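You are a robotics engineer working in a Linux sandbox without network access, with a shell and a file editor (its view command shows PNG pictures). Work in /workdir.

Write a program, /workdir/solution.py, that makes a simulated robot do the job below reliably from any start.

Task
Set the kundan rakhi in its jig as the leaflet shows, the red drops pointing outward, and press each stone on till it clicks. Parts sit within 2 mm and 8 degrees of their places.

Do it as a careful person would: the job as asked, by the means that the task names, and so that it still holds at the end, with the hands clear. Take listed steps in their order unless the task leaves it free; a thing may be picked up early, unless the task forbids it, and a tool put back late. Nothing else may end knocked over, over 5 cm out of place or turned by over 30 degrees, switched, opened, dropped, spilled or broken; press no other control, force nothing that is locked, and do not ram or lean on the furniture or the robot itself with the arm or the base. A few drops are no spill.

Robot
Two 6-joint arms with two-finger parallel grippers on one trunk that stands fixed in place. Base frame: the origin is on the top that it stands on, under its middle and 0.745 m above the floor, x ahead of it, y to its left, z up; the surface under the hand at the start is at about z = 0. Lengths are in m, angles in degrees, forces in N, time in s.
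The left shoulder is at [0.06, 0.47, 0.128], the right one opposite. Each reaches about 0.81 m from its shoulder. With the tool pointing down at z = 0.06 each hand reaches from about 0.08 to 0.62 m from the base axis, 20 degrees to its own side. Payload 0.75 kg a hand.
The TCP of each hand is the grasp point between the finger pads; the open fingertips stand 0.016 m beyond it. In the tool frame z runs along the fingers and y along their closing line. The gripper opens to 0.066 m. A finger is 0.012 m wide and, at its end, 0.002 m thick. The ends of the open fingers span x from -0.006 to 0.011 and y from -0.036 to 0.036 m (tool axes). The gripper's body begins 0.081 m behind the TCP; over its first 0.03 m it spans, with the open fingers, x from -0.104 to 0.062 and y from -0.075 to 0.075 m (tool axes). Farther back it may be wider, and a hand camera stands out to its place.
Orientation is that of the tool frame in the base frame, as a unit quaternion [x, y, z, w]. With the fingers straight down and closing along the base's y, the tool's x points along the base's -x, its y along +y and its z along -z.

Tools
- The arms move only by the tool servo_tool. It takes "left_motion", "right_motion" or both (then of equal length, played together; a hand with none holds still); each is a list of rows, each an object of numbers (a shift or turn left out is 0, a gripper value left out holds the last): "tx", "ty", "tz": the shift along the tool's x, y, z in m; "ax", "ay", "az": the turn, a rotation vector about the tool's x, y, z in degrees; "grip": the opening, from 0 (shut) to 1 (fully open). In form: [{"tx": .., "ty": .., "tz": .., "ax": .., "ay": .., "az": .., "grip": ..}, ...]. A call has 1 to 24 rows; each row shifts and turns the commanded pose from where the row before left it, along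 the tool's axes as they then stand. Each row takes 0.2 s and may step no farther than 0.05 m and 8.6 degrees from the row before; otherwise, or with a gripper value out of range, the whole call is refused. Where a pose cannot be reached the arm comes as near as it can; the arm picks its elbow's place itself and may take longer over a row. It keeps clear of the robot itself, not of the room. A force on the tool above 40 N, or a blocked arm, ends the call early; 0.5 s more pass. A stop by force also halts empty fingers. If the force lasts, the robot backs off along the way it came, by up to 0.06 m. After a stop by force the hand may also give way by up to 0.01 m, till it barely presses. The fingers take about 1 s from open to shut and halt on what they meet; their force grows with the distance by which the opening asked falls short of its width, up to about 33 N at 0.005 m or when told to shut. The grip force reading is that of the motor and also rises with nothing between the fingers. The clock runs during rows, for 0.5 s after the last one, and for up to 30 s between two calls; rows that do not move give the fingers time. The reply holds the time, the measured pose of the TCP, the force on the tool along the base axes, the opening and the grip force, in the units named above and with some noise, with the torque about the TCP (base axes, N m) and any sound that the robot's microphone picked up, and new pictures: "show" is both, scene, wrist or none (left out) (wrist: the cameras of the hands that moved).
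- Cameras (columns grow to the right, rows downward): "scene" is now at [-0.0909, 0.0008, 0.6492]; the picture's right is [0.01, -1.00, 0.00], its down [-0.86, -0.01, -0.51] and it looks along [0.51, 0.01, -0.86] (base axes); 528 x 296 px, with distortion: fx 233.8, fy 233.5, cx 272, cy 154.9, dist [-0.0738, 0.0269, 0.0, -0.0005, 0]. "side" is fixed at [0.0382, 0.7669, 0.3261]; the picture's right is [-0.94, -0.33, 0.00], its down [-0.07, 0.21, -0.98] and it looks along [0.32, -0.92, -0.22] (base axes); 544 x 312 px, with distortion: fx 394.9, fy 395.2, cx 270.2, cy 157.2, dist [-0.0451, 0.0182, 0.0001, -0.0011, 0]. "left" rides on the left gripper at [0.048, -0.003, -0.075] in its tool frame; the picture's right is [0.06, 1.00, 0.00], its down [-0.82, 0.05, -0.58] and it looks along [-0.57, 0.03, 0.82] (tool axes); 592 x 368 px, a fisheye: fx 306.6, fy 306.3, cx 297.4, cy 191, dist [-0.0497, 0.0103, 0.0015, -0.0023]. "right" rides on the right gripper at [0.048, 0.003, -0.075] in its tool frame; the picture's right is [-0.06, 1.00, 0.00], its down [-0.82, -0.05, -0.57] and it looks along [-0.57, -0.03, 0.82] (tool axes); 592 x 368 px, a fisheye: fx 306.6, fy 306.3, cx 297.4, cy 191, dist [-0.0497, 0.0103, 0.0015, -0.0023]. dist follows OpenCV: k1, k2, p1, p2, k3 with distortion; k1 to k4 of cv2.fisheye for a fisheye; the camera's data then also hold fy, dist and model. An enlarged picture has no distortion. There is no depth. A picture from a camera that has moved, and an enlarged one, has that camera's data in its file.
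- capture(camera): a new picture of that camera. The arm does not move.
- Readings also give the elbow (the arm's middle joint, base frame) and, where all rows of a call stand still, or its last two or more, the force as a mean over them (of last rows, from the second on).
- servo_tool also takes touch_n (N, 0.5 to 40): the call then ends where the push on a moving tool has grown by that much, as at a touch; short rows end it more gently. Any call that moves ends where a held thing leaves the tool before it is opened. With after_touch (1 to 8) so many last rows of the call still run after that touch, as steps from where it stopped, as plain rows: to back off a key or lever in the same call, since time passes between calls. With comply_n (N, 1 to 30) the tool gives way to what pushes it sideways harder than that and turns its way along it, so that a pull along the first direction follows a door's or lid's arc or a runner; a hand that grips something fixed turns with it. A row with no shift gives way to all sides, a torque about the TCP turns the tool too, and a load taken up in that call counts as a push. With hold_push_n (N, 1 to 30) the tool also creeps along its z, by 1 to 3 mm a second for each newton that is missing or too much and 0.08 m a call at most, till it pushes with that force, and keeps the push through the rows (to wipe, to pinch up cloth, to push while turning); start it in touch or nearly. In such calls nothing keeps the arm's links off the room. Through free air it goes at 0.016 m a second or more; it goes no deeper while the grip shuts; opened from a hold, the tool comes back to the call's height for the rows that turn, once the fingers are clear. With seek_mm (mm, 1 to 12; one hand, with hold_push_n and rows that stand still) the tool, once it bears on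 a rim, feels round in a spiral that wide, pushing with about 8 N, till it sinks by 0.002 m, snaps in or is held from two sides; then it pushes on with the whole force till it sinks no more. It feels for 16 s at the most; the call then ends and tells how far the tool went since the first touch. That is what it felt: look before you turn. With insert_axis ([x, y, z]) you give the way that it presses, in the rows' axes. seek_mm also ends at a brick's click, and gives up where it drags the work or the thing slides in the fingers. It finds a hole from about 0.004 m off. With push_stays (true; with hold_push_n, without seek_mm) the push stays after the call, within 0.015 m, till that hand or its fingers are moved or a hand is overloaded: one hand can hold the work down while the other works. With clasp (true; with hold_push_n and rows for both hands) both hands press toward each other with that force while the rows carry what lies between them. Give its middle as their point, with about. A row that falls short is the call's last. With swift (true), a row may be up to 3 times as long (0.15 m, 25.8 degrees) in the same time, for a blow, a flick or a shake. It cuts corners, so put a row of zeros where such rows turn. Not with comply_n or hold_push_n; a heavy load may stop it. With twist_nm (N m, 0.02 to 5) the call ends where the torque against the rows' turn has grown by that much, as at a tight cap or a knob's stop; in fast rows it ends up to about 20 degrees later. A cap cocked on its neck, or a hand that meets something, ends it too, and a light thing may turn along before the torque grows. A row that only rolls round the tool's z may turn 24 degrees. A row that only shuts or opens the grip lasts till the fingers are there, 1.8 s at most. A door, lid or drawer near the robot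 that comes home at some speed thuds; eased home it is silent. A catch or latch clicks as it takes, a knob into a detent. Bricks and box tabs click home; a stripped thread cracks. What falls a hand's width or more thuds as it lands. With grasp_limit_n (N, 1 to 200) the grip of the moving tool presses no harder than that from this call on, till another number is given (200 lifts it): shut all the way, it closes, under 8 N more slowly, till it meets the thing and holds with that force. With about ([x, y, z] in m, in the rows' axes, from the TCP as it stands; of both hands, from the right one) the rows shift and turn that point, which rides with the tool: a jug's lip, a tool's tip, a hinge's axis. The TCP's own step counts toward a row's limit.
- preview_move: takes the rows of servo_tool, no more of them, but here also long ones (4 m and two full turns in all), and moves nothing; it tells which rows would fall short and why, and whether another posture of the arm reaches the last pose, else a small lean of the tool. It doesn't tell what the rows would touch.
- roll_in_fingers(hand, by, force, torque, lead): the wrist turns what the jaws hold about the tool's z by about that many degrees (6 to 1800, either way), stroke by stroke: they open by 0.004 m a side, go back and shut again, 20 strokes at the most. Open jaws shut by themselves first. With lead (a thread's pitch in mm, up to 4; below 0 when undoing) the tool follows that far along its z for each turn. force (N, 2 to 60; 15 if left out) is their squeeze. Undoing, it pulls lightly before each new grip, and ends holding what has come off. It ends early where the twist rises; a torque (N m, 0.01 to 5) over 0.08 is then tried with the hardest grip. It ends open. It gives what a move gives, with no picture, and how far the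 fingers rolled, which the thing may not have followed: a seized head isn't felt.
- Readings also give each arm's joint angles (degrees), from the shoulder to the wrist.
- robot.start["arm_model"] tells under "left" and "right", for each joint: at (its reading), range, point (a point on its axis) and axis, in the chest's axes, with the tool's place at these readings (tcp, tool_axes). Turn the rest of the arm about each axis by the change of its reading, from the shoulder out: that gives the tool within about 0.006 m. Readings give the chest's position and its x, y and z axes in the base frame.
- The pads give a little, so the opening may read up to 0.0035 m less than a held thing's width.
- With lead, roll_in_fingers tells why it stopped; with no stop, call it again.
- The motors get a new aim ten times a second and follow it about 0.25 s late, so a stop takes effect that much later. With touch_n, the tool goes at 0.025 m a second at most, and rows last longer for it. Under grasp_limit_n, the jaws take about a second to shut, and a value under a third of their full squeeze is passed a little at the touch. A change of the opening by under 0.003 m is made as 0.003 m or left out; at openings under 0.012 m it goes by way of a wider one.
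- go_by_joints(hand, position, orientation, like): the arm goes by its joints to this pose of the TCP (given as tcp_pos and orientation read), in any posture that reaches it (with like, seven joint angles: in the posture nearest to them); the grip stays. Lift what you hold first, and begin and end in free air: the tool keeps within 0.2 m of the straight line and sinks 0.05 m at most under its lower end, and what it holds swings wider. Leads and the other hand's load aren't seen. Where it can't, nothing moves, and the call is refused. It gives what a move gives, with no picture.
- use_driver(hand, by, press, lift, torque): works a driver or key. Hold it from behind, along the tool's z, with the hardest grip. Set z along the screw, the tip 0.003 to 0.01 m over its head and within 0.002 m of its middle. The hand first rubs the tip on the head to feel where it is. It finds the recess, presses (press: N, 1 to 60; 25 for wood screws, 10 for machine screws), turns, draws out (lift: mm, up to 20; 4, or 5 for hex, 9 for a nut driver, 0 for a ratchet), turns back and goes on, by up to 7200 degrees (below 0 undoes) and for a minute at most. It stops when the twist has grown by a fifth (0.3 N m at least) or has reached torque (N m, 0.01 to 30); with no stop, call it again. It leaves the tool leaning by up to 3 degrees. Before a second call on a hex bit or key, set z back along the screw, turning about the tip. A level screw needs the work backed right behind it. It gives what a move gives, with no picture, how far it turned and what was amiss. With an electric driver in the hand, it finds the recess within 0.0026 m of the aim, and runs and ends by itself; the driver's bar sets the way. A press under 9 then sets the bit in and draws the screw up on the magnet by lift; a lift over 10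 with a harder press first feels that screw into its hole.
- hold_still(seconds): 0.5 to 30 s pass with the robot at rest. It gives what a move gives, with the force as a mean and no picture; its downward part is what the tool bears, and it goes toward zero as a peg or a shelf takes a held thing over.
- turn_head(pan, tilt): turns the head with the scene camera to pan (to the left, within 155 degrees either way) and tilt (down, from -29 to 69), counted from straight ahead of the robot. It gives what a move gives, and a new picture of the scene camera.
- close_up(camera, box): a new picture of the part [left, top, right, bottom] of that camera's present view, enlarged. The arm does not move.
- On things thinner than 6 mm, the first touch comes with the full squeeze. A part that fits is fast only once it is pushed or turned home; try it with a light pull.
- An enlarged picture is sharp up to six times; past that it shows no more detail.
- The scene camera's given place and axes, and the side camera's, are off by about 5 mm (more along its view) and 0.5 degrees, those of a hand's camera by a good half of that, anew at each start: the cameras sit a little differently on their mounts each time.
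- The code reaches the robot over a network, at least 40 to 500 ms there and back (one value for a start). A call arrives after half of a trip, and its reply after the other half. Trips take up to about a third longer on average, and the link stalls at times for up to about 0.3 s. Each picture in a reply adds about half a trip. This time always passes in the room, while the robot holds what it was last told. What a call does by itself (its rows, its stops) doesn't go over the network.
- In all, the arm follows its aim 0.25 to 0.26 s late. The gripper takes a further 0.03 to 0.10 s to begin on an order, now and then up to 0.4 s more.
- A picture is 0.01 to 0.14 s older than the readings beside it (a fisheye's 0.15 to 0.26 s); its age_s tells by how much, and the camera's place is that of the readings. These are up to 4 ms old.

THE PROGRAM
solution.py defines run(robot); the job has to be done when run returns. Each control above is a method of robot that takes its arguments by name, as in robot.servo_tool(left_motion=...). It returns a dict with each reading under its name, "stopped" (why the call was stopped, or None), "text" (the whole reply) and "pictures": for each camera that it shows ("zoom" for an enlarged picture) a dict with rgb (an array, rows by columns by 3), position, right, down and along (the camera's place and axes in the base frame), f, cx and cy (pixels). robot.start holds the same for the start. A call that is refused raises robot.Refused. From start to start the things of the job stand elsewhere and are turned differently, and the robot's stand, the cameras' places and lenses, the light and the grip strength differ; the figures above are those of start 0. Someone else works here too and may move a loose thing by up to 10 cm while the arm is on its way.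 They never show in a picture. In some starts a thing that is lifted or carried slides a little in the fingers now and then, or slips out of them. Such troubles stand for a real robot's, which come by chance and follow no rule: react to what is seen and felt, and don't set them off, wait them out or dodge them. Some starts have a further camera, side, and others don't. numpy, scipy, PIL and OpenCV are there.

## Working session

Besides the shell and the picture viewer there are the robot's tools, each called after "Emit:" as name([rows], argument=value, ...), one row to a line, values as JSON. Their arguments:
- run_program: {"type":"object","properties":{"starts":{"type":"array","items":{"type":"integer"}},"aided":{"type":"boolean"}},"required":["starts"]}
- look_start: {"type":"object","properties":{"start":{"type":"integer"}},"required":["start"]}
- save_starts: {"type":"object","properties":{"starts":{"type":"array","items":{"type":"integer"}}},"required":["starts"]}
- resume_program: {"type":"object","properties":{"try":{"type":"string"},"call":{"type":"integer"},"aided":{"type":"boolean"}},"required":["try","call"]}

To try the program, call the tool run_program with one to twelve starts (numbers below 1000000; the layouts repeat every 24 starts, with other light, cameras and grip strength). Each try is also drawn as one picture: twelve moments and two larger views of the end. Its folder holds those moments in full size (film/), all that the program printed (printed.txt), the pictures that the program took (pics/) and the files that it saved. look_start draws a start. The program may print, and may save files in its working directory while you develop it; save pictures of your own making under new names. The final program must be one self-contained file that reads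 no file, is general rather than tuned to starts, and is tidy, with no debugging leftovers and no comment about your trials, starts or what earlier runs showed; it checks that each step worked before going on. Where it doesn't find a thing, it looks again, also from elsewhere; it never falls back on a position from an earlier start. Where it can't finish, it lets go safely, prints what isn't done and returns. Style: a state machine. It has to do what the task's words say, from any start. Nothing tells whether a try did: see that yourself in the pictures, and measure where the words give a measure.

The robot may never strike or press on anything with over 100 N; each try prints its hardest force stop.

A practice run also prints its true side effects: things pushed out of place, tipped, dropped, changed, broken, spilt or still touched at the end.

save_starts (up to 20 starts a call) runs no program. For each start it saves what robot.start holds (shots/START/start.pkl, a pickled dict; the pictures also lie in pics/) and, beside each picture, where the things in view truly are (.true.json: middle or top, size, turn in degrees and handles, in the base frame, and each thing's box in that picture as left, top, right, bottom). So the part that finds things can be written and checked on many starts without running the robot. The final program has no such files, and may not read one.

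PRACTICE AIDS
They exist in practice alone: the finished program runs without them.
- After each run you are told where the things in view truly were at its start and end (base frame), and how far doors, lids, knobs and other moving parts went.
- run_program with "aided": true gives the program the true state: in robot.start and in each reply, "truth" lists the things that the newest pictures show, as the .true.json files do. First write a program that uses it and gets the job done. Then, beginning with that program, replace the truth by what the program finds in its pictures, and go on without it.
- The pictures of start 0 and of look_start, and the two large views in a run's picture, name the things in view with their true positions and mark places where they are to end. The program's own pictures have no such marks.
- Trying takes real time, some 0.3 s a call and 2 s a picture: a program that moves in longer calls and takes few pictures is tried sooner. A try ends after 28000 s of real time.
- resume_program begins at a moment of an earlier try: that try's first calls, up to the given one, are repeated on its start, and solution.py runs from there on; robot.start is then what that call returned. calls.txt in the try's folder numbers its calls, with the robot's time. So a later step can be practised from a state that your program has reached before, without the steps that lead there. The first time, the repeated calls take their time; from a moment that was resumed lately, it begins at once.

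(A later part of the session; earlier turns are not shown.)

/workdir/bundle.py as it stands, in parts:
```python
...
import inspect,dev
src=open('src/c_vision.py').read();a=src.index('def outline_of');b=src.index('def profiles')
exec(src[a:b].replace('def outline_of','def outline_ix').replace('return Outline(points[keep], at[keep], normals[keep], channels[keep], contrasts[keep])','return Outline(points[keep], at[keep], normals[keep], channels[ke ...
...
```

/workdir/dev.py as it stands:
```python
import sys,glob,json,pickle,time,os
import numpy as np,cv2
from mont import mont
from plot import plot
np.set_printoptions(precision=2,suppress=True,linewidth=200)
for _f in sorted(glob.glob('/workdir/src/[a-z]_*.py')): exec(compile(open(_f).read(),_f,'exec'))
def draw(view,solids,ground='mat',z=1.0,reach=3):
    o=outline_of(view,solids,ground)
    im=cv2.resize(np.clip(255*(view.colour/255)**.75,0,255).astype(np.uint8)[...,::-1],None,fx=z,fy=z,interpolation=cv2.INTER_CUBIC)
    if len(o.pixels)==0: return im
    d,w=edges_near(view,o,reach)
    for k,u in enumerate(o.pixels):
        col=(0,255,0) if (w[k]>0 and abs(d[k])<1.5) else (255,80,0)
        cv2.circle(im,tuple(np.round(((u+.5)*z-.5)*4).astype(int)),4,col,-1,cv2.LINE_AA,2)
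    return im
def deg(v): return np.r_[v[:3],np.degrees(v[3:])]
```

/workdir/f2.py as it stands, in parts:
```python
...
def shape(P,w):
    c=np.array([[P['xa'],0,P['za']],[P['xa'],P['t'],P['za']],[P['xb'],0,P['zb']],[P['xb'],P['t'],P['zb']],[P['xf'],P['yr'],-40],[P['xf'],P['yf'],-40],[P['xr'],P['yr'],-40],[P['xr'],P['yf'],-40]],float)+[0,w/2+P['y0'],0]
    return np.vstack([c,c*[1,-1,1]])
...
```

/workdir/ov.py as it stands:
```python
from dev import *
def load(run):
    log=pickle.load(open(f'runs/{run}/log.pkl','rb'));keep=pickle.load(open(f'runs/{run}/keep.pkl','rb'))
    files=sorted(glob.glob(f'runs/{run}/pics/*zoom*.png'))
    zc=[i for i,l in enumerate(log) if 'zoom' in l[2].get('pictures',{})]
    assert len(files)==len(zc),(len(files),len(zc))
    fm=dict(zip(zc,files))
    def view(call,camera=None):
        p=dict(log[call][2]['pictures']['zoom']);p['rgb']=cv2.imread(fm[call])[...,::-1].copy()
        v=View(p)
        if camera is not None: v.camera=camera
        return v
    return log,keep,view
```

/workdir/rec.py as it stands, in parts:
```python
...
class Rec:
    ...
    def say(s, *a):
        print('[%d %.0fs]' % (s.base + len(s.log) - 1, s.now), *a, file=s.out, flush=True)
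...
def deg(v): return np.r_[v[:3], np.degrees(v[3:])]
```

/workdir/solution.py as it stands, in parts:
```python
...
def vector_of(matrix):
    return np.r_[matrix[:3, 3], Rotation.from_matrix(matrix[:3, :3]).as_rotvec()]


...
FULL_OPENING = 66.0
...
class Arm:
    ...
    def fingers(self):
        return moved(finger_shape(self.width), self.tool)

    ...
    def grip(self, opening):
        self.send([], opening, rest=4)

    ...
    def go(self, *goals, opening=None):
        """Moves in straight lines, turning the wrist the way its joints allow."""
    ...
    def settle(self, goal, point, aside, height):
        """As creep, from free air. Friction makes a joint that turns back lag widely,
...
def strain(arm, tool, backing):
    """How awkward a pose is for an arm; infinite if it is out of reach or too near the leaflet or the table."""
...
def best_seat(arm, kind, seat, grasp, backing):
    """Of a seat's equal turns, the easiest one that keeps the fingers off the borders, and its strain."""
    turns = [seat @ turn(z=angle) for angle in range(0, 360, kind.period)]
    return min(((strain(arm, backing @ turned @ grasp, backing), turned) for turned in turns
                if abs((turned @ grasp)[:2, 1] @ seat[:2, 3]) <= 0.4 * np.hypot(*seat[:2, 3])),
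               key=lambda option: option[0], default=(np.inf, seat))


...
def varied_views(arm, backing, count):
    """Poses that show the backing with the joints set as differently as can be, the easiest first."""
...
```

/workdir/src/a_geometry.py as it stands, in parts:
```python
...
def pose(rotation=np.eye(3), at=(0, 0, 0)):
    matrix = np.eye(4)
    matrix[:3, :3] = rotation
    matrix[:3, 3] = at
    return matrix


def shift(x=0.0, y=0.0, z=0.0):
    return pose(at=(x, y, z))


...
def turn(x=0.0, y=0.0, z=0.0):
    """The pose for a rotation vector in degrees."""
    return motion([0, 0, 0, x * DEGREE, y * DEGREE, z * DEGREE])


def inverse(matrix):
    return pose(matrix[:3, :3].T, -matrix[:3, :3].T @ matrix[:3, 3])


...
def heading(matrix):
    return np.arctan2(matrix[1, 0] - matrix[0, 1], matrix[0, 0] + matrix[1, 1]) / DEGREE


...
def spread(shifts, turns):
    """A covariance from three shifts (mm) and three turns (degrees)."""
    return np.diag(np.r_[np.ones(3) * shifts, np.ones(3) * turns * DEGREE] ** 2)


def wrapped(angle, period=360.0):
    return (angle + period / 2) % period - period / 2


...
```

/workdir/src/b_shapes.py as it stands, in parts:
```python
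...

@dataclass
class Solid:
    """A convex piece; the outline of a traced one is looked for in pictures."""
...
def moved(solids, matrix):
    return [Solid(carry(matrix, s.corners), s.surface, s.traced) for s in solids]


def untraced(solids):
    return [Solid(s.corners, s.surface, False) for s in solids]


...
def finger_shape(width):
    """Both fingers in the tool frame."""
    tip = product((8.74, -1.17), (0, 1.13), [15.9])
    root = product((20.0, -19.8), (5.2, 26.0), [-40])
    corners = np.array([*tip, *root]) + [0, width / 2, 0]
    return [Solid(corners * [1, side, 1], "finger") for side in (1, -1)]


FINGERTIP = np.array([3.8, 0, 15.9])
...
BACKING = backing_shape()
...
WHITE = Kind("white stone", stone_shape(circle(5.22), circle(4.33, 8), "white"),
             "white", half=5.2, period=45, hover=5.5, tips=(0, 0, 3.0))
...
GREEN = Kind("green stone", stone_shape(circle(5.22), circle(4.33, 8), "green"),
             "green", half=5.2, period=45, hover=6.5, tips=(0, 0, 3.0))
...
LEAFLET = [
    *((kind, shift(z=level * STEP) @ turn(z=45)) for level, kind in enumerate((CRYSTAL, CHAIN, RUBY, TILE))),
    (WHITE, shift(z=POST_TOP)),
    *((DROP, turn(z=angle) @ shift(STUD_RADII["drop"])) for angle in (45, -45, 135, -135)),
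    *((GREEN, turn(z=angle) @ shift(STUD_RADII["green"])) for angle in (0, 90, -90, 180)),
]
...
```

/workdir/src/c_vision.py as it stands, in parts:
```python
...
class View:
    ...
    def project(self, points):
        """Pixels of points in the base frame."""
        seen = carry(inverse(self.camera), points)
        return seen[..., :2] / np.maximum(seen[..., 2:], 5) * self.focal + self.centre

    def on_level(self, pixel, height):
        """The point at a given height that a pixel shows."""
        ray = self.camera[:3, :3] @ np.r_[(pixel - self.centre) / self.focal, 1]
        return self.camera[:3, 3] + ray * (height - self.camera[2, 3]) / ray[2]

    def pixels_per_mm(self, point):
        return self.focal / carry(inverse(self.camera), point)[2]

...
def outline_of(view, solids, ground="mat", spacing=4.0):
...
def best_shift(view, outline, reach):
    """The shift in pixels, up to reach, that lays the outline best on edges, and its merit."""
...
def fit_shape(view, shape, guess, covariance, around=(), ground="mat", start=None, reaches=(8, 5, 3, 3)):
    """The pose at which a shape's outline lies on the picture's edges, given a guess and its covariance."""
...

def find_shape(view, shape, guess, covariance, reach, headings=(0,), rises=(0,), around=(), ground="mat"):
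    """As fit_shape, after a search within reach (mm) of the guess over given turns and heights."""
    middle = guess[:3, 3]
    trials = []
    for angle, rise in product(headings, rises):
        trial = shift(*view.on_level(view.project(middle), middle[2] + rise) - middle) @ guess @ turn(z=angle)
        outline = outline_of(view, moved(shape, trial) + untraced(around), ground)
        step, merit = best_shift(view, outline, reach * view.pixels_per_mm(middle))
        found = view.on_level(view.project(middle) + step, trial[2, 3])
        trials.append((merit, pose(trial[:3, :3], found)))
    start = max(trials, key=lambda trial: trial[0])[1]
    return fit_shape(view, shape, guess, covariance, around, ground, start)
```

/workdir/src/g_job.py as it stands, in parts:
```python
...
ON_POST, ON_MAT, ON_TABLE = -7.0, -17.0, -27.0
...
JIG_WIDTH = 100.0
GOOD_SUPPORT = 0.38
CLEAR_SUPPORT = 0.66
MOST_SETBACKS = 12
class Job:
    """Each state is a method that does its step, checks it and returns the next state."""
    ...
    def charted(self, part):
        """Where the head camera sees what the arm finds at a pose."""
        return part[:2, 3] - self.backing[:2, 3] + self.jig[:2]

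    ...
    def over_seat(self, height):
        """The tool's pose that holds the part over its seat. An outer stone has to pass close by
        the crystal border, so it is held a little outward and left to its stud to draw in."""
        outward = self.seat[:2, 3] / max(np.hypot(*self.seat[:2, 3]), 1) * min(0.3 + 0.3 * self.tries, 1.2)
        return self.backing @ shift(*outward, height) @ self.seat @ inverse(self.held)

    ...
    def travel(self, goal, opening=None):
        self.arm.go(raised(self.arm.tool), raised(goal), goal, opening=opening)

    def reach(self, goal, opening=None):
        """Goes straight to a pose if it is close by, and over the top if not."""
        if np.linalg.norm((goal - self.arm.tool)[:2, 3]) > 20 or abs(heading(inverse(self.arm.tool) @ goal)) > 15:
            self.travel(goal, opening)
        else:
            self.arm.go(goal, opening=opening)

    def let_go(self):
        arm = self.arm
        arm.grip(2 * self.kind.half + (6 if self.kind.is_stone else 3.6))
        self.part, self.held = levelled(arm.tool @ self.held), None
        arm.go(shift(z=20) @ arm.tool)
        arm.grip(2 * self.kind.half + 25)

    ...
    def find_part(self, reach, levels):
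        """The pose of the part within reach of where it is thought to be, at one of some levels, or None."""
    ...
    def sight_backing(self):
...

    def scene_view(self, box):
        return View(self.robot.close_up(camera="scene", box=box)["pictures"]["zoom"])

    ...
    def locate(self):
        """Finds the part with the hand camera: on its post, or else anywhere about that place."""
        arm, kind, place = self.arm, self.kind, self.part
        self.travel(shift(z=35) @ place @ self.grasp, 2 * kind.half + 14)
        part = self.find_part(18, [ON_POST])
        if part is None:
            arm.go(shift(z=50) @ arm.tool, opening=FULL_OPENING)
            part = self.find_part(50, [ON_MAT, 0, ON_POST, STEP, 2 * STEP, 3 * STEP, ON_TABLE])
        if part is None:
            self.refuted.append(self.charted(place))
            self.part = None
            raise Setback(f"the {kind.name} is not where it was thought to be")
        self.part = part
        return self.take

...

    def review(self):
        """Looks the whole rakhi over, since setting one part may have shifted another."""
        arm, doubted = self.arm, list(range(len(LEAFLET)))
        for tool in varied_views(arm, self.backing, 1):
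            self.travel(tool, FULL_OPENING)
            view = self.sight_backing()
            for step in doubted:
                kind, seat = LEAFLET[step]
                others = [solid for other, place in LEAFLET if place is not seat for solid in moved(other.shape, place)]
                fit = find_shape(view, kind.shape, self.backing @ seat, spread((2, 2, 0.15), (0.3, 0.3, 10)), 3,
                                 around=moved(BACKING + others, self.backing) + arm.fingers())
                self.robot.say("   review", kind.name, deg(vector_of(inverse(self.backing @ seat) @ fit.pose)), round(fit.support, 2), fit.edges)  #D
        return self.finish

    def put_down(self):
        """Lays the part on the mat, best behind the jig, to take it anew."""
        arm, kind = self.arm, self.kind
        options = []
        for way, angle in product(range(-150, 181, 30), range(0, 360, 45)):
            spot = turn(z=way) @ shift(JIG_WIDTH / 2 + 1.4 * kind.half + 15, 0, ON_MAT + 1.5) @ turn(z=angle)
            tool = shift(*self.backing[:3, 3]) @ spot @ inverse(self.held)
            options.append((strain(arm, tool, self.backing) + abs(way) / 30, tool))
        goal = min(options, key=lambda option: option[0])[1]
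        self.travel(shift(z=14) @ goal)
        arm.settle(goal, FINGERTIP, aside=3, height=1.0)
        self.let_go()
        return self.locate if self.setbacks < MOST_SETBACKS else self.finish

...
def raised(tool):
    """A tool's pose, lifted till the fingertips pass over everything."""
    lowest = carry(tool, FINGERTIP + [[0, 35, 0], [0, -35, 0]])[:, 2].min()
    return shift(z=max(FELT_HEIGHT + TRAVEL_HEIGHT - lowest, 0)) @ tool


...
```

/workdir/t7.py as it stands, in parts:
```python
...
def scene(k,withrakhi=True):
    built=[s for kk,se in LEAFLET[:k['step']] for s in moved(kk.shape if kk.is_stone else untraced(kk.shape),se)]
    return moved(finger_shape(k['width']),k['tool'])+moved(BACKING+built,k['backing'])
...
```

View /workdir/pics/v1.png

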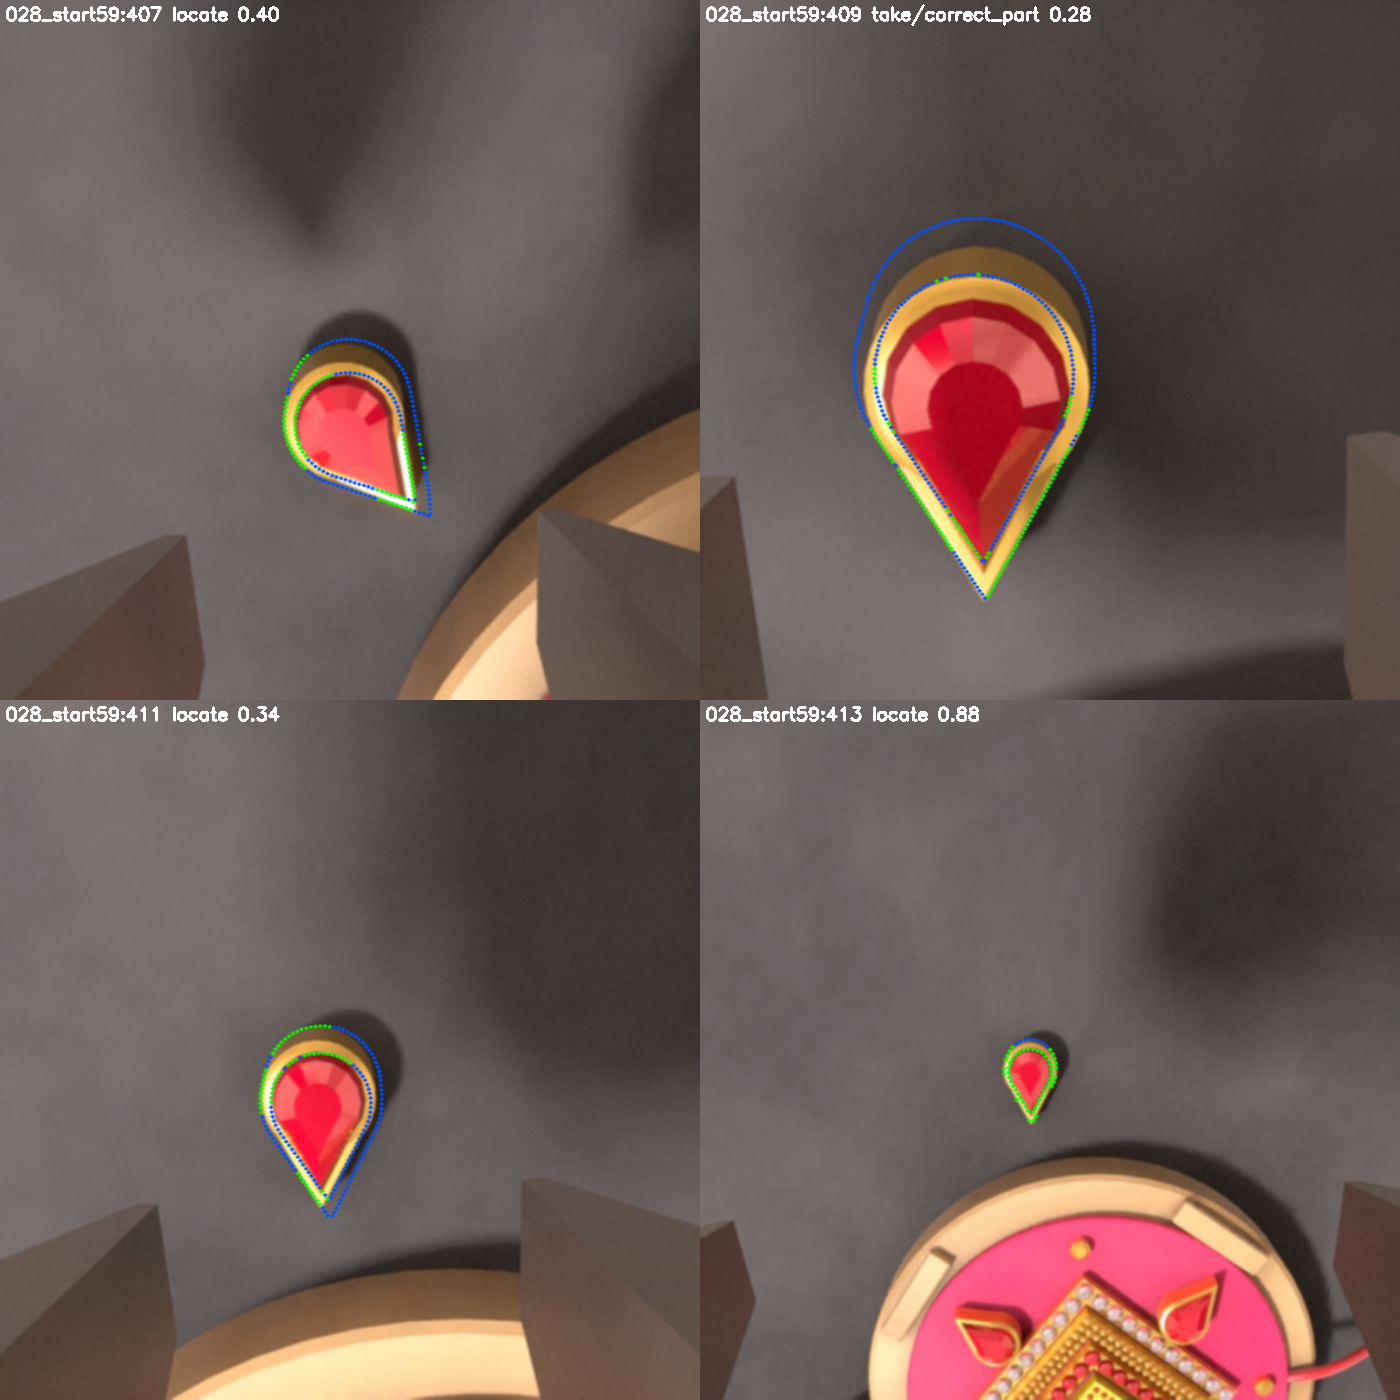

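```bash
cd /workdir && cp -r src old/src_028 && python3 - <<'EOF'
p='src/c_vision.py';s=open(p).read()
old=s[s.index("def find_shape"):]
new='''def find_shape(view, shape, guess, covariance, reach, headings=(0,), rises=(0,), around=(), ground="mat"):
    """As fit_shape, after a search within reach (mm) of the guess over given turns and heights.
    A turn that hides part of the outline may seem to fit well, so it has to beat the unturned shape."""
    middle = guess[:3, 3]
    trials = []
    for angle, rise in product(headings, rises):
        trial = shift(*view.on_level(view.project(middle), middle[2] + rise) - middle) @ guess @ turn(z=angle)
        outline = outline_of(view, moved(shape, trial) + untraced(around), ground)
        step, merit = best_shift(view, outline, reach * view.pixels_per_mm(middle))
        found = view.on_level(view.project(middle) + step, trial[2, 3])
        trials.append((merit, angle, pose(trial[:3, :3], found)))
    trials.sort(key=lambda trial: trial[0])
    starts = {angle: start for _, angle, start in trials if angle in (0, trials[-1][1])}
    return max((fit_shape(view, shape, guess, covariance, around, ground, start) for start in starts.values()),
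               key=lambda fit: fit.edges * fit.support)
'''
open(p,'w').write(s.replace(old,new))
p='src/g_job.py';s=open(p).read()
s=s.replace("part = self.find_part(18, [ON_POST])","part = self.find_part(18, [ON_POST, ON_MAT])")
open(p,'w').write(s)
EOF
cat > t8.py <<'EOF'
from ov import *
import t7, sys
for run in sys.argv[1:]:
    try: log,keep,view=load(run)
    except Exception as e: print(run,'skip',repr(e)[:50]); continue
    for k in keep:
        if k['kind'] is None: continue
        kind=LEAFLET[k['step']][0]
        if k['tag'].endswith('held') and kind.is_stone:
            cov=spread(1,(2,2,20)); hs=range(-36,37,6); reach=3
        elif k['tag'].endswith('seated'):
            cov=spread((2, 2, 0.15), (0.3, 0.3, 20)); hs=range(-36,37,6) if kind.is_stone else (-8,-4,0,4,8); reach=4
        else: continue
        v=view(k['call'],k['camera']); ar=t7.scene(k)
        b=find_shape(v,kind.shape,k['guess'],cov,reach,headings=hs,around=ar)
        d=inverse(k['pose'])@b.pose
        h=wrapped(heading(inverse(k['guess'])@b.pose),kind.period)
        if abs(wrapped(heading(d),kind.period))>3 or np.linalg.norm(d[:3,3])>0.8 or abs(h)>8:
            print(run,k['call'],k['tag'],kind.name,'old %5.1f %.2f %3d | new %5.1f %.2f %3d'%(heading(inverse(k['guess'])@k['pose']),k['support'],k['edges'],h,b.support,b.edges),d[:3,3],flush=True)
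EOF
time python3 t8.py $(ls runs | grep -E '^02[3-8]_')
```

```text
023_start0 267 bring/held red drop stone old  -0.2 0.45 130 | new  24.9 0.77 210 [ 0.08  0.02 -0.43]
024_start1 409 bring/held green stone old -36.0 0.65 124 | new   9.0 0.65 124 [0. 0. 0.]
024_start13 549 inspect/seated green stone old  38.9 0.65 152 | new  -1.6 0.67 156 [-0.01  0.01  0.03]
025_start1 skip FileNotFoundError(2, 'No such file or directory')
028_start58 438 inspect/seated green stone old -34.4 0.39  87 | new  10.6 0.39  87 [0. 0. 0.]
028_start59 344 bring/held red drop stone old -34.4 0.61 102 | new   0.5 0.67 146 [ 0.01  0.   -0.02]
028_start59 346 bring/held red drop stone old  34.5 0.71 178 | new  34.5 0.71 178 [0. 0. 0.]
028_start59 353 bring/held red drop stone old -28.3 0.67 147 | new   0.3 0.75 181 [-0.1  -0.04  0.29]
028_start59 356 bring/held red drop stone old  27.8 0.77 215 | new  27.8 0.77 215 [0. 0. 0.]
028_start59 367 bring/held red drop stone old -35.4 0.72 131 | new   0.4 0.77 162 [-0.06 -0.03  0.19]
028_start59 370 bring/held red drop stone old  34.9 0.70 174 | new  34.9 0.70 174 [0. 0. 0.]
028_start59 378 bring/held red drop stone old -29.6 0.68 141 | new   0.3 0.75 173 [-0.1  -0.04  0.3 ]
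028_start59 381 bring/held red drop stone old  29.1 0.74 190 | new  29.1 0.74 190 [0. 0. 0.]
028_start59 399 bring/held red drop stone old -34.9 0.65 116 | new   0.2 0.72 149 [-0.11 -0.06  0.34]
028_start63 368 bring/held red drop stone old -34.8 0.69 122 | new  -1.2 0.73 158 [ 0.17  0.07 -0.5 ]
028_start63 370 bring/held red drop stone old  34.3 0.74 187 | new  34.3 0.74 187 [0. 0. 0.]
real	0m46.893s
user	0m46.238s
sys	0m0.529s
```

```bash
cd /workdir && ls runs/028_start59 runs/028_start59/film | head -60; cat an23.py; tail -5 runs/028_start59/printed.txt
```

```text
runs/028_start59:
calls.txt
film
film.png
keep.pkl
log.pkl
notes.txt
pics
printed.txt
solution.py
states.pkl

runs/028_start59/film:
00_0s.png
01_32s.png
02_59s.png
03_97s.png
04_138s.png
05_193s.png
06_243s.png
07_341s.png
08_474s.png
09_616s.png
10_686s.png
11_776s.png
from dev import *
for run in sys.argv[1:]:
    keep=pickle.load(open(f'runs/{run}/keep.pkl','rb'));print(run)
    last={}
    s=''
    for k in keep:
        if k['tag'].endswith('backing') and k['support']>.38:
            P=k['pose'];b=k['tag'][0]
            if k['side'] in last:
                d=inverse(last[k['side']])@P
                if b=='i': s+=' %d%s:(%.1f %.1f %.1f°)'%(k['step'],k['side'][0],d[0,3],d[1,3],heading(d))
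                elif abs(heading(d))>.7: s+=' [%s %.1f°]'%(b,heading(d))
            last[k['side']]=P
    print(s)
Step 8: the red drop stone has slid in the fingers
Step 8: the red drop stone has slid in the fingers
Step 8: the red drop stone has slid in the fingers
Step 8: the red drop stone has slid in the fingers
Step 8: the red drop stone is not between the fingers
```

View /workdir/runs/028_start59/film.png

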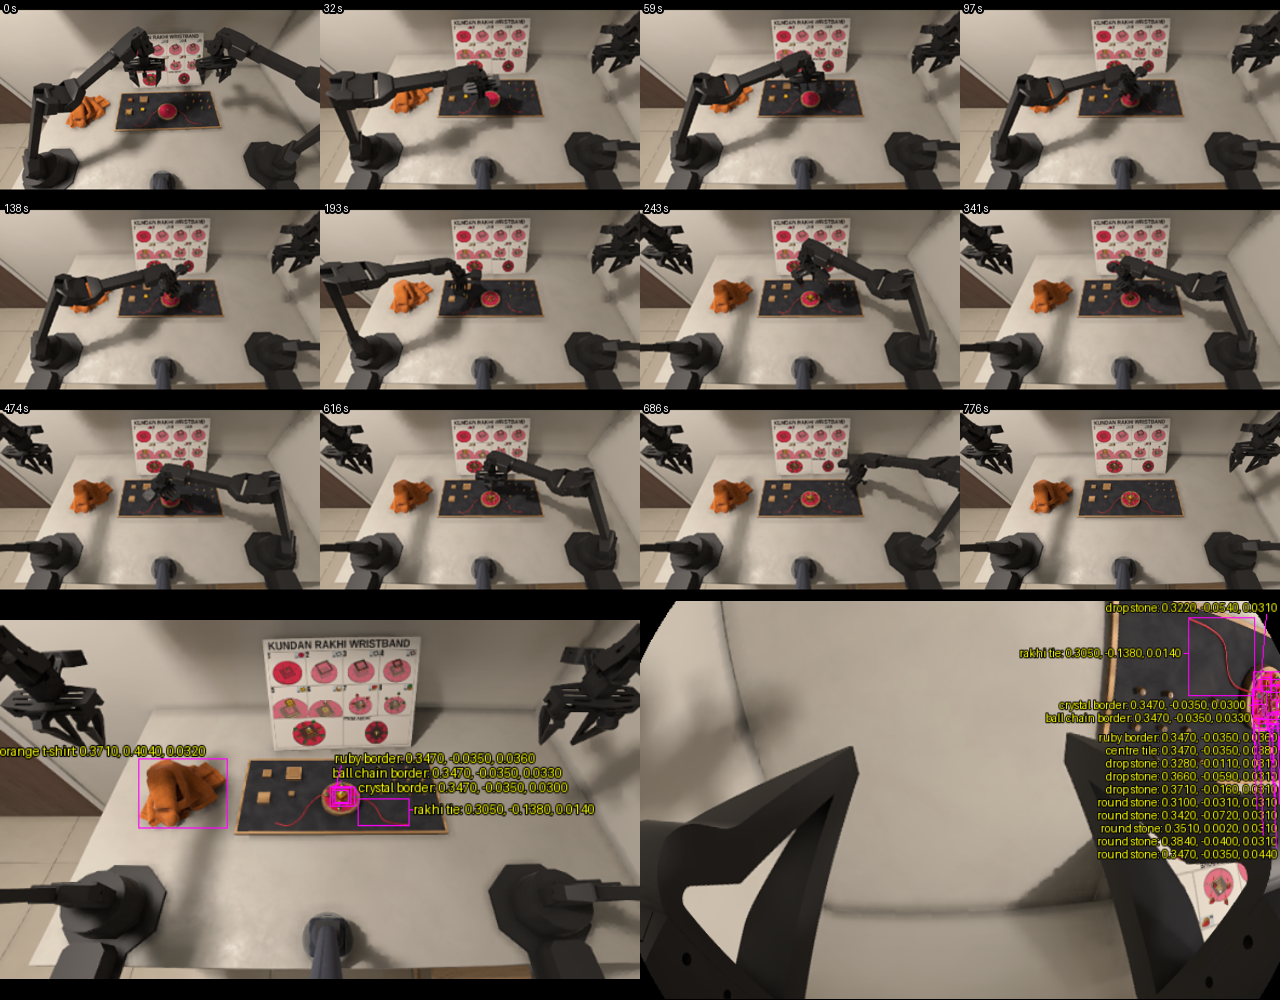

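```bash
cd /workdir && python3 an23.py 028_start59 028_start53 028_start58 028_start63 028_start68; ls save* shots 2>/dev/null | head; ls shots/* | head -30
```

```text
028_start59
 0l:(0.0 -0.4 0.0°) 1l:(-0.3 -0.2 -0.0°) 2l:(0.3 0.2 -0.2°) 3l:(-0.1 0.1 -1.7°) 4r:(-0.7 -1.3 -0.1°) 5r:(0.4 -0.2 0.0°) 6r:(-0.1 -0.0 -2.4°) 7r:(0.9 -0.4 -0.2°) 8r:(-0.1 0.0 -0.2°) 9r:(0.5 0.4 -0.2°) 10r:(-0.7 1.8 -2.2°) 11r:(0.0 0.0 0.2°) 12r:(-0.7 -1.5 0.2°)
028_start53
 0l:(0.3 -0.3 0.0°) 1l:(0.1 -0.4 -0.0°) 2l:(-0.9 0.1 -1.6°) 3l:(0.2 -0.4 -0.0°) 4r:(0.5 -0.6 0.0°) 5r:(0.2 -0.6 -1.8°) 6r:(-0.1 -0.4 -0.3°) 7r:(-0.2 0.3 0.7°) 8r:(0.2 -0.1 0.2°) 9r:(0.6 0.0 -1.8°) 10r:(-0.5 -0.2 -1.9°) 11r:(0.7 -0.1 -0.2°) 12r:(-0.4 1.0 3.0°)
028_start58
 0l:(-0.0 0.0 0.1°) 1l:(-0.4 0.6 -0.1°) 2l:(0.0 0.1 0.0°) 3l:(0.1 0.0 0.0°) 4r:(0.2 -0.5 0.2°) 5r:(0.5 -0.1 -1.5°) 6r:(0.4 -0.5 -0.2°) 7r:(-0.2 0.1 0.2°) 8r:(0.1 0.2 0.3°) 9r:(0.0 -0.3 -0.7°) 10r:(0.0 -0.1 0.2°) 11r:(-0.2 -0.2 -0.4°) 12r:(0.0 0.0 0.5°)
028_start63
 0l:(-0.3 0.3 0.1°) 1l:(0.2 -1.1 -0.2°) 1l:(0.1 0.1 -0.1°) 2l:(-0.2 -0.3 0.0°) 3r:(-0.1 -0.1 -0.0°) 4r:(-0.7 -0.0 -0.5°) 5r:(0.3 -0.1 -0.5°) 6r:(0.4 -0.3 -1.3°) 7r:(-0.5 0.1 2.2°) 8r:(0.1 0.1 0.2°) 9r:(0.6 0.4 -0.6°) 10r:(-1.0 0.9 -2.1°) 11r:(0.0 -0.5 0.8°) 12r:(0.1 -0.1 0.5°)
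028_start68
 0r:(-0.3 0.5 0.0°) 1r:(-0.6 0.0 0.2°) 2r:(-0.2 -0.2 -0.1°) 3r:(0.0 -0.1 0.1°) 4r:(0.1 -0.6 0.2°) 5r:(0.3 -0.1 -0.5°) 6r:(-0.3 -0.0 0.0°) 7r:(-0.7 -0.5 1.0°) 8r:(0.0 -0.2 0.2°) 9r:(0.3 0.7 -1.9°) 10r:(-0.2 0.9 0.6°) 11r:(-0.6 -0.9 0.0°) 12r:(-0.4 -0.2 0.1°)
shots:
0
1
10
11
12
13
14
15
16
shots/0:
pics
start.pkl

shots/1:
pics
start.pkl

shots/10:
pics
start.pkl

shots/11:
pics
start.pkl

shots/12:
pics
start.pkl

shots/13:
pics
start.pkl

shots/14:
pics
start.pkl

shots/15:
pics
```

```bash
cd /workdir && cat > t10.py <<'EOF'
from ov import *
import sys
for run in sys.argv[1:]:
    log,keep,view=load(run)
    ks=[k for k in keep if k['tag'].endswith('backing') and k['step']>=10]
    print(run)
    for k in ks:
        v=view(k['call'],k['camera']);B=k['pose'];s=''
        for step in range(4):
            kind,seat=LEAFLET[step]
            others=[solid for other,place in LEAFLET[:k['step']] if place is not seat for solid in moved(other.shape,place)]
            f=find_shape(v,kind.shape,B@seat,spread((2,2,.15),(.3,.3,10)),3,around=moved(BACKING+others,B)+moved(finger_shape(k['width']),k['tool']))
            o=inverse(B@seat)@f.pose
            s+=' | %.2f %3d a%.1f t%4.1f'%(f.support,f.edges,np.hypot(*o[:2,3]),heading(o))
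        print('  ',k['call'],k['tag'][:8].ljust(8),s)
EOF
python3 t10.py 024_start1 024_start13 028_start58 028_start59; grep review runs/028_start*/notes.txt | grep -E "chain|crystal"
```

```text
024_start1
   448 bring/ba  | 0.71 281 a0.3 t-0.6 | 0.39  60 a3.3 t-0.6 | 0.70 158 a0.2 t-1.5 | 0.94 219 a0.2 t-2.3
   463 inspect/  | 0.70 276 a0.4 t-0.1 | 0.41  43 a0.2 t 0.4 | 0.67 171 a0.3 t 0.4 | 0.86 178 a0.2 t-0.1
   477 bring/ba  | 0.23  16 a1.7 t-2.8 | 0.45  22 a0.8 t 0.8 | 0.68  42 a0.2 t 0.3 | 0.72  59 a0.5 t-0.2
   502 inspect/  | 0.10  28 a1.5 t-0.1 | 0.52  52 a0.6 t 0.1 | 0.45  62 a0.4 t-0.2 | 0.63  66 a0.7 t 0.0
   525 bring/ba  | 0.12   9 a1.4 t-0.5 | 0.60  25 a0.5 t-0.3 | 0.67  42 a0.2 t 0.5 | 0.44  31 a0.1 t-0.2
   553 inspect/  | 0.05  12 a1.9 t 1.5 | 0.69  71 a0.5 t-0.0 | 0.69  90 a0.3 t 0.1 | 0.40  39 a0.1 t 0.1
024_start13
   458 bring/ba  | 0.64 277 a0.3 t 0.4 | 0.56  33 a0.7 t 1.4 | 0.53 139 a0.2 t 0.2 | 0.85 177 a0.3 t 2.2
   473 inspect/  | 0.66 264 a0.3 t 0.1 | 0.42  33 a1.1 t-1.6 | 0.40 106 a0.2 t 0.7 | 0.89 191 a0.2 t 2.2
   489 bring/ba  | 0.42  35 a0.6 t 0.4 | 0.64  16 a0.1 t-0.5 | 0.56  41 a0.2 t 0.3 | 0.77  59 a0.4 t 2.2
   507 inspect/  | 0.32  89 a0.3 t-0.1 | 0.31  30 a0.6 t-1.1 | 0.60  87 a0.4 t 0.4 | 0.76  87 a0.5 t 1.7
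   532 bring/ba  | 0.10   7 a2.4 t-1.3 | 0.37  17 a0.7 t 1.2 | 0.64  44 a0.2 t-0.0 | 0.88  72 a0.5 t 2.1
   548 inspect/  | 0.59 186 a0.4 t 0.2 | 0.51  38 a0.3 t 0.4 | 0.71  97 a0.4 t 0.4 | 0.86 101 a0.5 t 2.0
028_start58
   424 bring/ba  | 0.57 200 a0.2 t 0.6 | 0.41  44 a0.4 t 0.0 | 0.43  96 a0.2 t 0.1 | 0.80 188 a0.4 t 0.6
   437 inspect/  | 0.63 214 a0.2 t 0.5 | 0.40  36 a0.5 t-0.6 | 0.52 116 a0.2 t-0.4 | 0.71 183 a0.3 t-1.1
   452 bring/ba  | 0.22  16 a2.6 t-4.2 | 0.40  19 a0.7 t-1.5 | 0.48  36 a0.7 t-0.7 | 0.82  62 a0.2 t-0.9
   472 bring/ba  | 0.25  15 a1.6 t-2.3 | 0.40  25 a1.1 t 0.1 | 0.53  41 a0.4 t-0.8 | 0.76  57 a0.2 t-0.8
   499 inspect/  | 0.32  80 a0.2 t 0.0 | 0.35  60 a1.3 t 0.1 | 0.48  70 a0.8 t-0.1 | 0.48  63 a1.5 t-0.9
   517 bring/ba  | 0.39  37 a0.4 t 1.1 | 0.54  28 a1.0 t-2.0 | 0.57  47 a0.3 t 0.2 | 0.87  73 a0.5 t-0.9
   533 inspect/  | 0.58 185 a0.2 t 0.2 | 0.52  65 a1.4 t 1.2 | 0.61  91 a0.4 t 0.2 | 0.87 100 a0.6 t-0.9
   536 review/b  | 0.50 163 a0.2 t-0.3 | 0.42  56 a2.1 t 0.1 | 0.56  94 a0.4 t-0.4 | 0.58  82 a0.3 t-0.9
028_start59
   552 bring/ba  | 0.66 252 a0.2 t-0.7 | 0.67  56 a0.9 t-0.3 | 0.53 130 a0.5 t-0.1 | 0.88 200 a0.3 t-2.0
   577 inspect/  | 0.65 233 a0.2 t-0.6 | 0.44  58 a3.7 t-0.4 | 0.54 136 a0.6 t-0.1 | 0.88 192 a0.3 t-2.0
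   601 bring/ba  | 0.15   9 a1.9 t-4.0 | 0.00   0 a0.0 t 0.0 | 0.56  40 a0.9 t-0.4 | 0.79  64 a1.0 t-1.9
   614 inspect/  | 0.51 129 a0.2 t-0.9 | 0.39  44 a0.7 t 0.8 | 0.56  88 a0.6 t 0.0 | 0.78  94 a0.8 t-2.1
   652 bring/ba  | 0.33  28 a0.4 t 0.4 | 0.53  28 a1.0 t-1.6 | 0.56  42 a0.4 t-0.3 | 0.91  78 a0.4 t-1.8
   668 inspect/  | 0.63 198 a0.4 t-0.2 | 0.76  74 a0.3 t-0.1 | 0.63  85 a0.2 t 0.1 | 0.87  88 a0.2 t-1.8
   671 review/b  | 0.43 174 a1.0 t-0.5 | 0.27  21 a1.1 t 2.3 | 0.54  89 a0.3 t 0.8 | 0.85 138 a0.4 t-1.8
runs/028_start53/notes.txt:[505 594s]    review crystal border [ 0.63  0.31  0.01  0.02 -0.03  0.13] 0.43 197
runs/028_start53/notes.txt:[505 594s]    review ball chain border [-0.76 -0.24 -0.    0.01  0.   -3.14] 0.3 31
runs/028_start58/notes.txt:[536 648s]    review crystal border [-0.11  0.18 -0.02  0.03 -0.15 -0.3 ] 0.5 163
runs/028_start58/notes.txt:[536 648s]    review ball chain border [-1.25 -1.74  0.   -0.01 -0.03  0.08] 0.42 56
runs/028_start59/notes.txt:[671 771s]    review crystal border [ 1.04 -0.04  0.   -0.   -0.06 -0.49] 0.43 174
runs/028_start59/notes.txt:[671 771s]    review ball chain border [-0.5  -0.95 -0.    0.    0.    2.31] 0.27 21
runs/028_start63/notes.txt:[566 681s]    review crystal border [ 0.46 -0.1  -0.08  0.12  0.24  0.44] 0.45 202
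runs/028_start63/notes.txt:[566 681s]    review ball chain border [ 0.05  0.52  0.02 -0.   -0.07  0.83] 0.47 47
runs/028_start68/notes.txt:[481 532s]    review crystal border [ 0.45  0.26 -0.02  0.05 -0.09 -0.03] 0.39 154
runs/028_start68/notes.txt:[481 532s]    review ball chain border [ 0.55  0.02  0.01  0.02 -0.02 -0.25] 0.55 62
```

```bash
cd /workdir && python3 - <<'EOF'
p='src/g_job.py';s=open(p).read()
old=s[s.index("    def review(self):"):s.index("    def put_down(self):")]
new='''    def review(self):
        """Looks the whole rakhi over, since setting one part may have shifted another."""
        unseen = range(len(LEAFLET))
        for tool in varied_views(self.arm, self.backing, 4):
            self.travel(tool, FULL_OPENING)
            view = self.sight_backing()
            unseen = [step for step in unseen if not self.shows_in_place(view, step)]
            if not unseen:
                break
        for step in unseen:
            print(f"Not done: the {LEAFLET[step][0].name} of step {step + 1} is not seen in its place")
        return self.finish

'''
s=s.replace(old,new)
s=s.replace('''    def scene_view(self, box):''','''    def shows_in_place(self, view, step):
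        """Whether a view of the finished rakhi shows the part of a step in its place."""
        kind, seat = LEAFLET[step]
        others = [solid for other, place in LEAFLET if place is not seat for solid in moved(other.shape, place)]
        fit = find_shape(view, kind.shape, self.backing @ seat, spread((2, 2, 0.15), (0.3, 0.3, 10)), 3,
                         around=moved(BACKING + others, self.backing) + self.arm.fingers())
        off = inverse(self.backing @ seat) @ fit.pose
        self.robot.say("   review", kind.name, deg(vector_of(off)), round(fit.support, 2), fit.edges)  #D
        return (fit.support > FAINT_SUPPORT and np.hypot(*off[:2, 3]) < 2
                and (kind in (WHITE, GREEN) or abs(heading(off)) < 8))

    def scene_view(self, box):''')
s=s.replace("GOOD_SUPPORT = 0.38\n","FAINT_SUPPORT = 0.25\nGOOD_SUPPORT = 0.38\n")
open(p,'w').write(s)
p='src/b_shapes.py';s=open(p).read()
s=s.replace('''@dataclass
class Kind:''','''@dataclass(eq=False)
class Kind:''')
open(p,'w').write(s)
EOF
cat > faults.py <<'EOF'


FAULT_KINDS = ['lift', 'way', 'way', 'seat', 'moved', None]
def _inject():
    original = Job.bring
    def bring(job):
        if not hasattr(job, 'fault_plan'):
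            rng = np.random.default_rng(int(abs(sum(job.robot.start['left_tcp_pos'])) * 1e4))
            job.fault_plan = {s: (FAULT_KINDS[rng.integers(len(FAULT_KINDS))], rng.random(), rng.integers(1e6)) for s in range(13)}
        what, r, seed = job.fault_plan.pop(job.step, (None, 0, 0))
        arm, kind = job.arm, job.kind
        if what is None: return original(job)
        job.robot.say('FAULT', what, round(r, 2))
        print('FAULT', job.step + 1, what, round(r, 2))
        arm.go(shift(z=12) @ arm.tool)
        if what == 'moved':
            rng = np.random.default_rng(seed); home = job.part; here = job.charted(home)
            for _ in range(2000):
                d = rng.uniform(-100, 100, 2); at = here + d
                if 30 < np.hypot(*d) < 100 and abs(at[0] - job.jig[0]) < 75 - kind.half and abs(at[1] - job.jig[1]) < 190 - kind.half and all(np.hypot(*p.middle[:2] - at) > p.width * .6 + 1.4 * kind.half + 12 for p in job.patches):
                    goal = shift(*d, ON_MAT - ON_POST + 1.5) @ home @ inverse(job.held)
                    if strain(arm, goal, job.backing) < 6: break
            else: return original(job)
            job.robot.say('FAULT moved by', d)
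            job.travel(shift(z=14) @ goal); arm.settle(goal, FINGERTIP, aside=3, height=1.0); job.let_go()
            job.part = home
            return job.locate
        _, job.seat = best_seat(arm, kind, LEAFLET[job.step][1], inverse(job.held), job.backing)
        if what == 'seat': job.reach(job.over_seat(kind.hover + 12))
        if what == 'way':
            a, b = raised(arm.tool), raised(job.over_seat(kind.hover + 12))
            arm.go(a, shift(*(b - a)[:3, 3] * r) @ a)
        arm.grip(2 * kind.half + 4); arm.grip(0)
        return original(job)
    Job.bring = bring
_inject()
EOF
cat > build.sh <<'EOF'
cd /workdir
if [ "$1" = final ]; then cat src/[a-z]_*.py | grep -v '#D$' > solution.py
elif [ "$1" = faults ]; then cat src/[a-z]_*.py rec.py faults.py > solution.py
else cat src/[a-z]_*.py rec.py > solution.py; fi
python3 -m py_compile solution.py && wc -l solution.py
EOF
sh build.sh faults
```

```text
1480 solution.py
```

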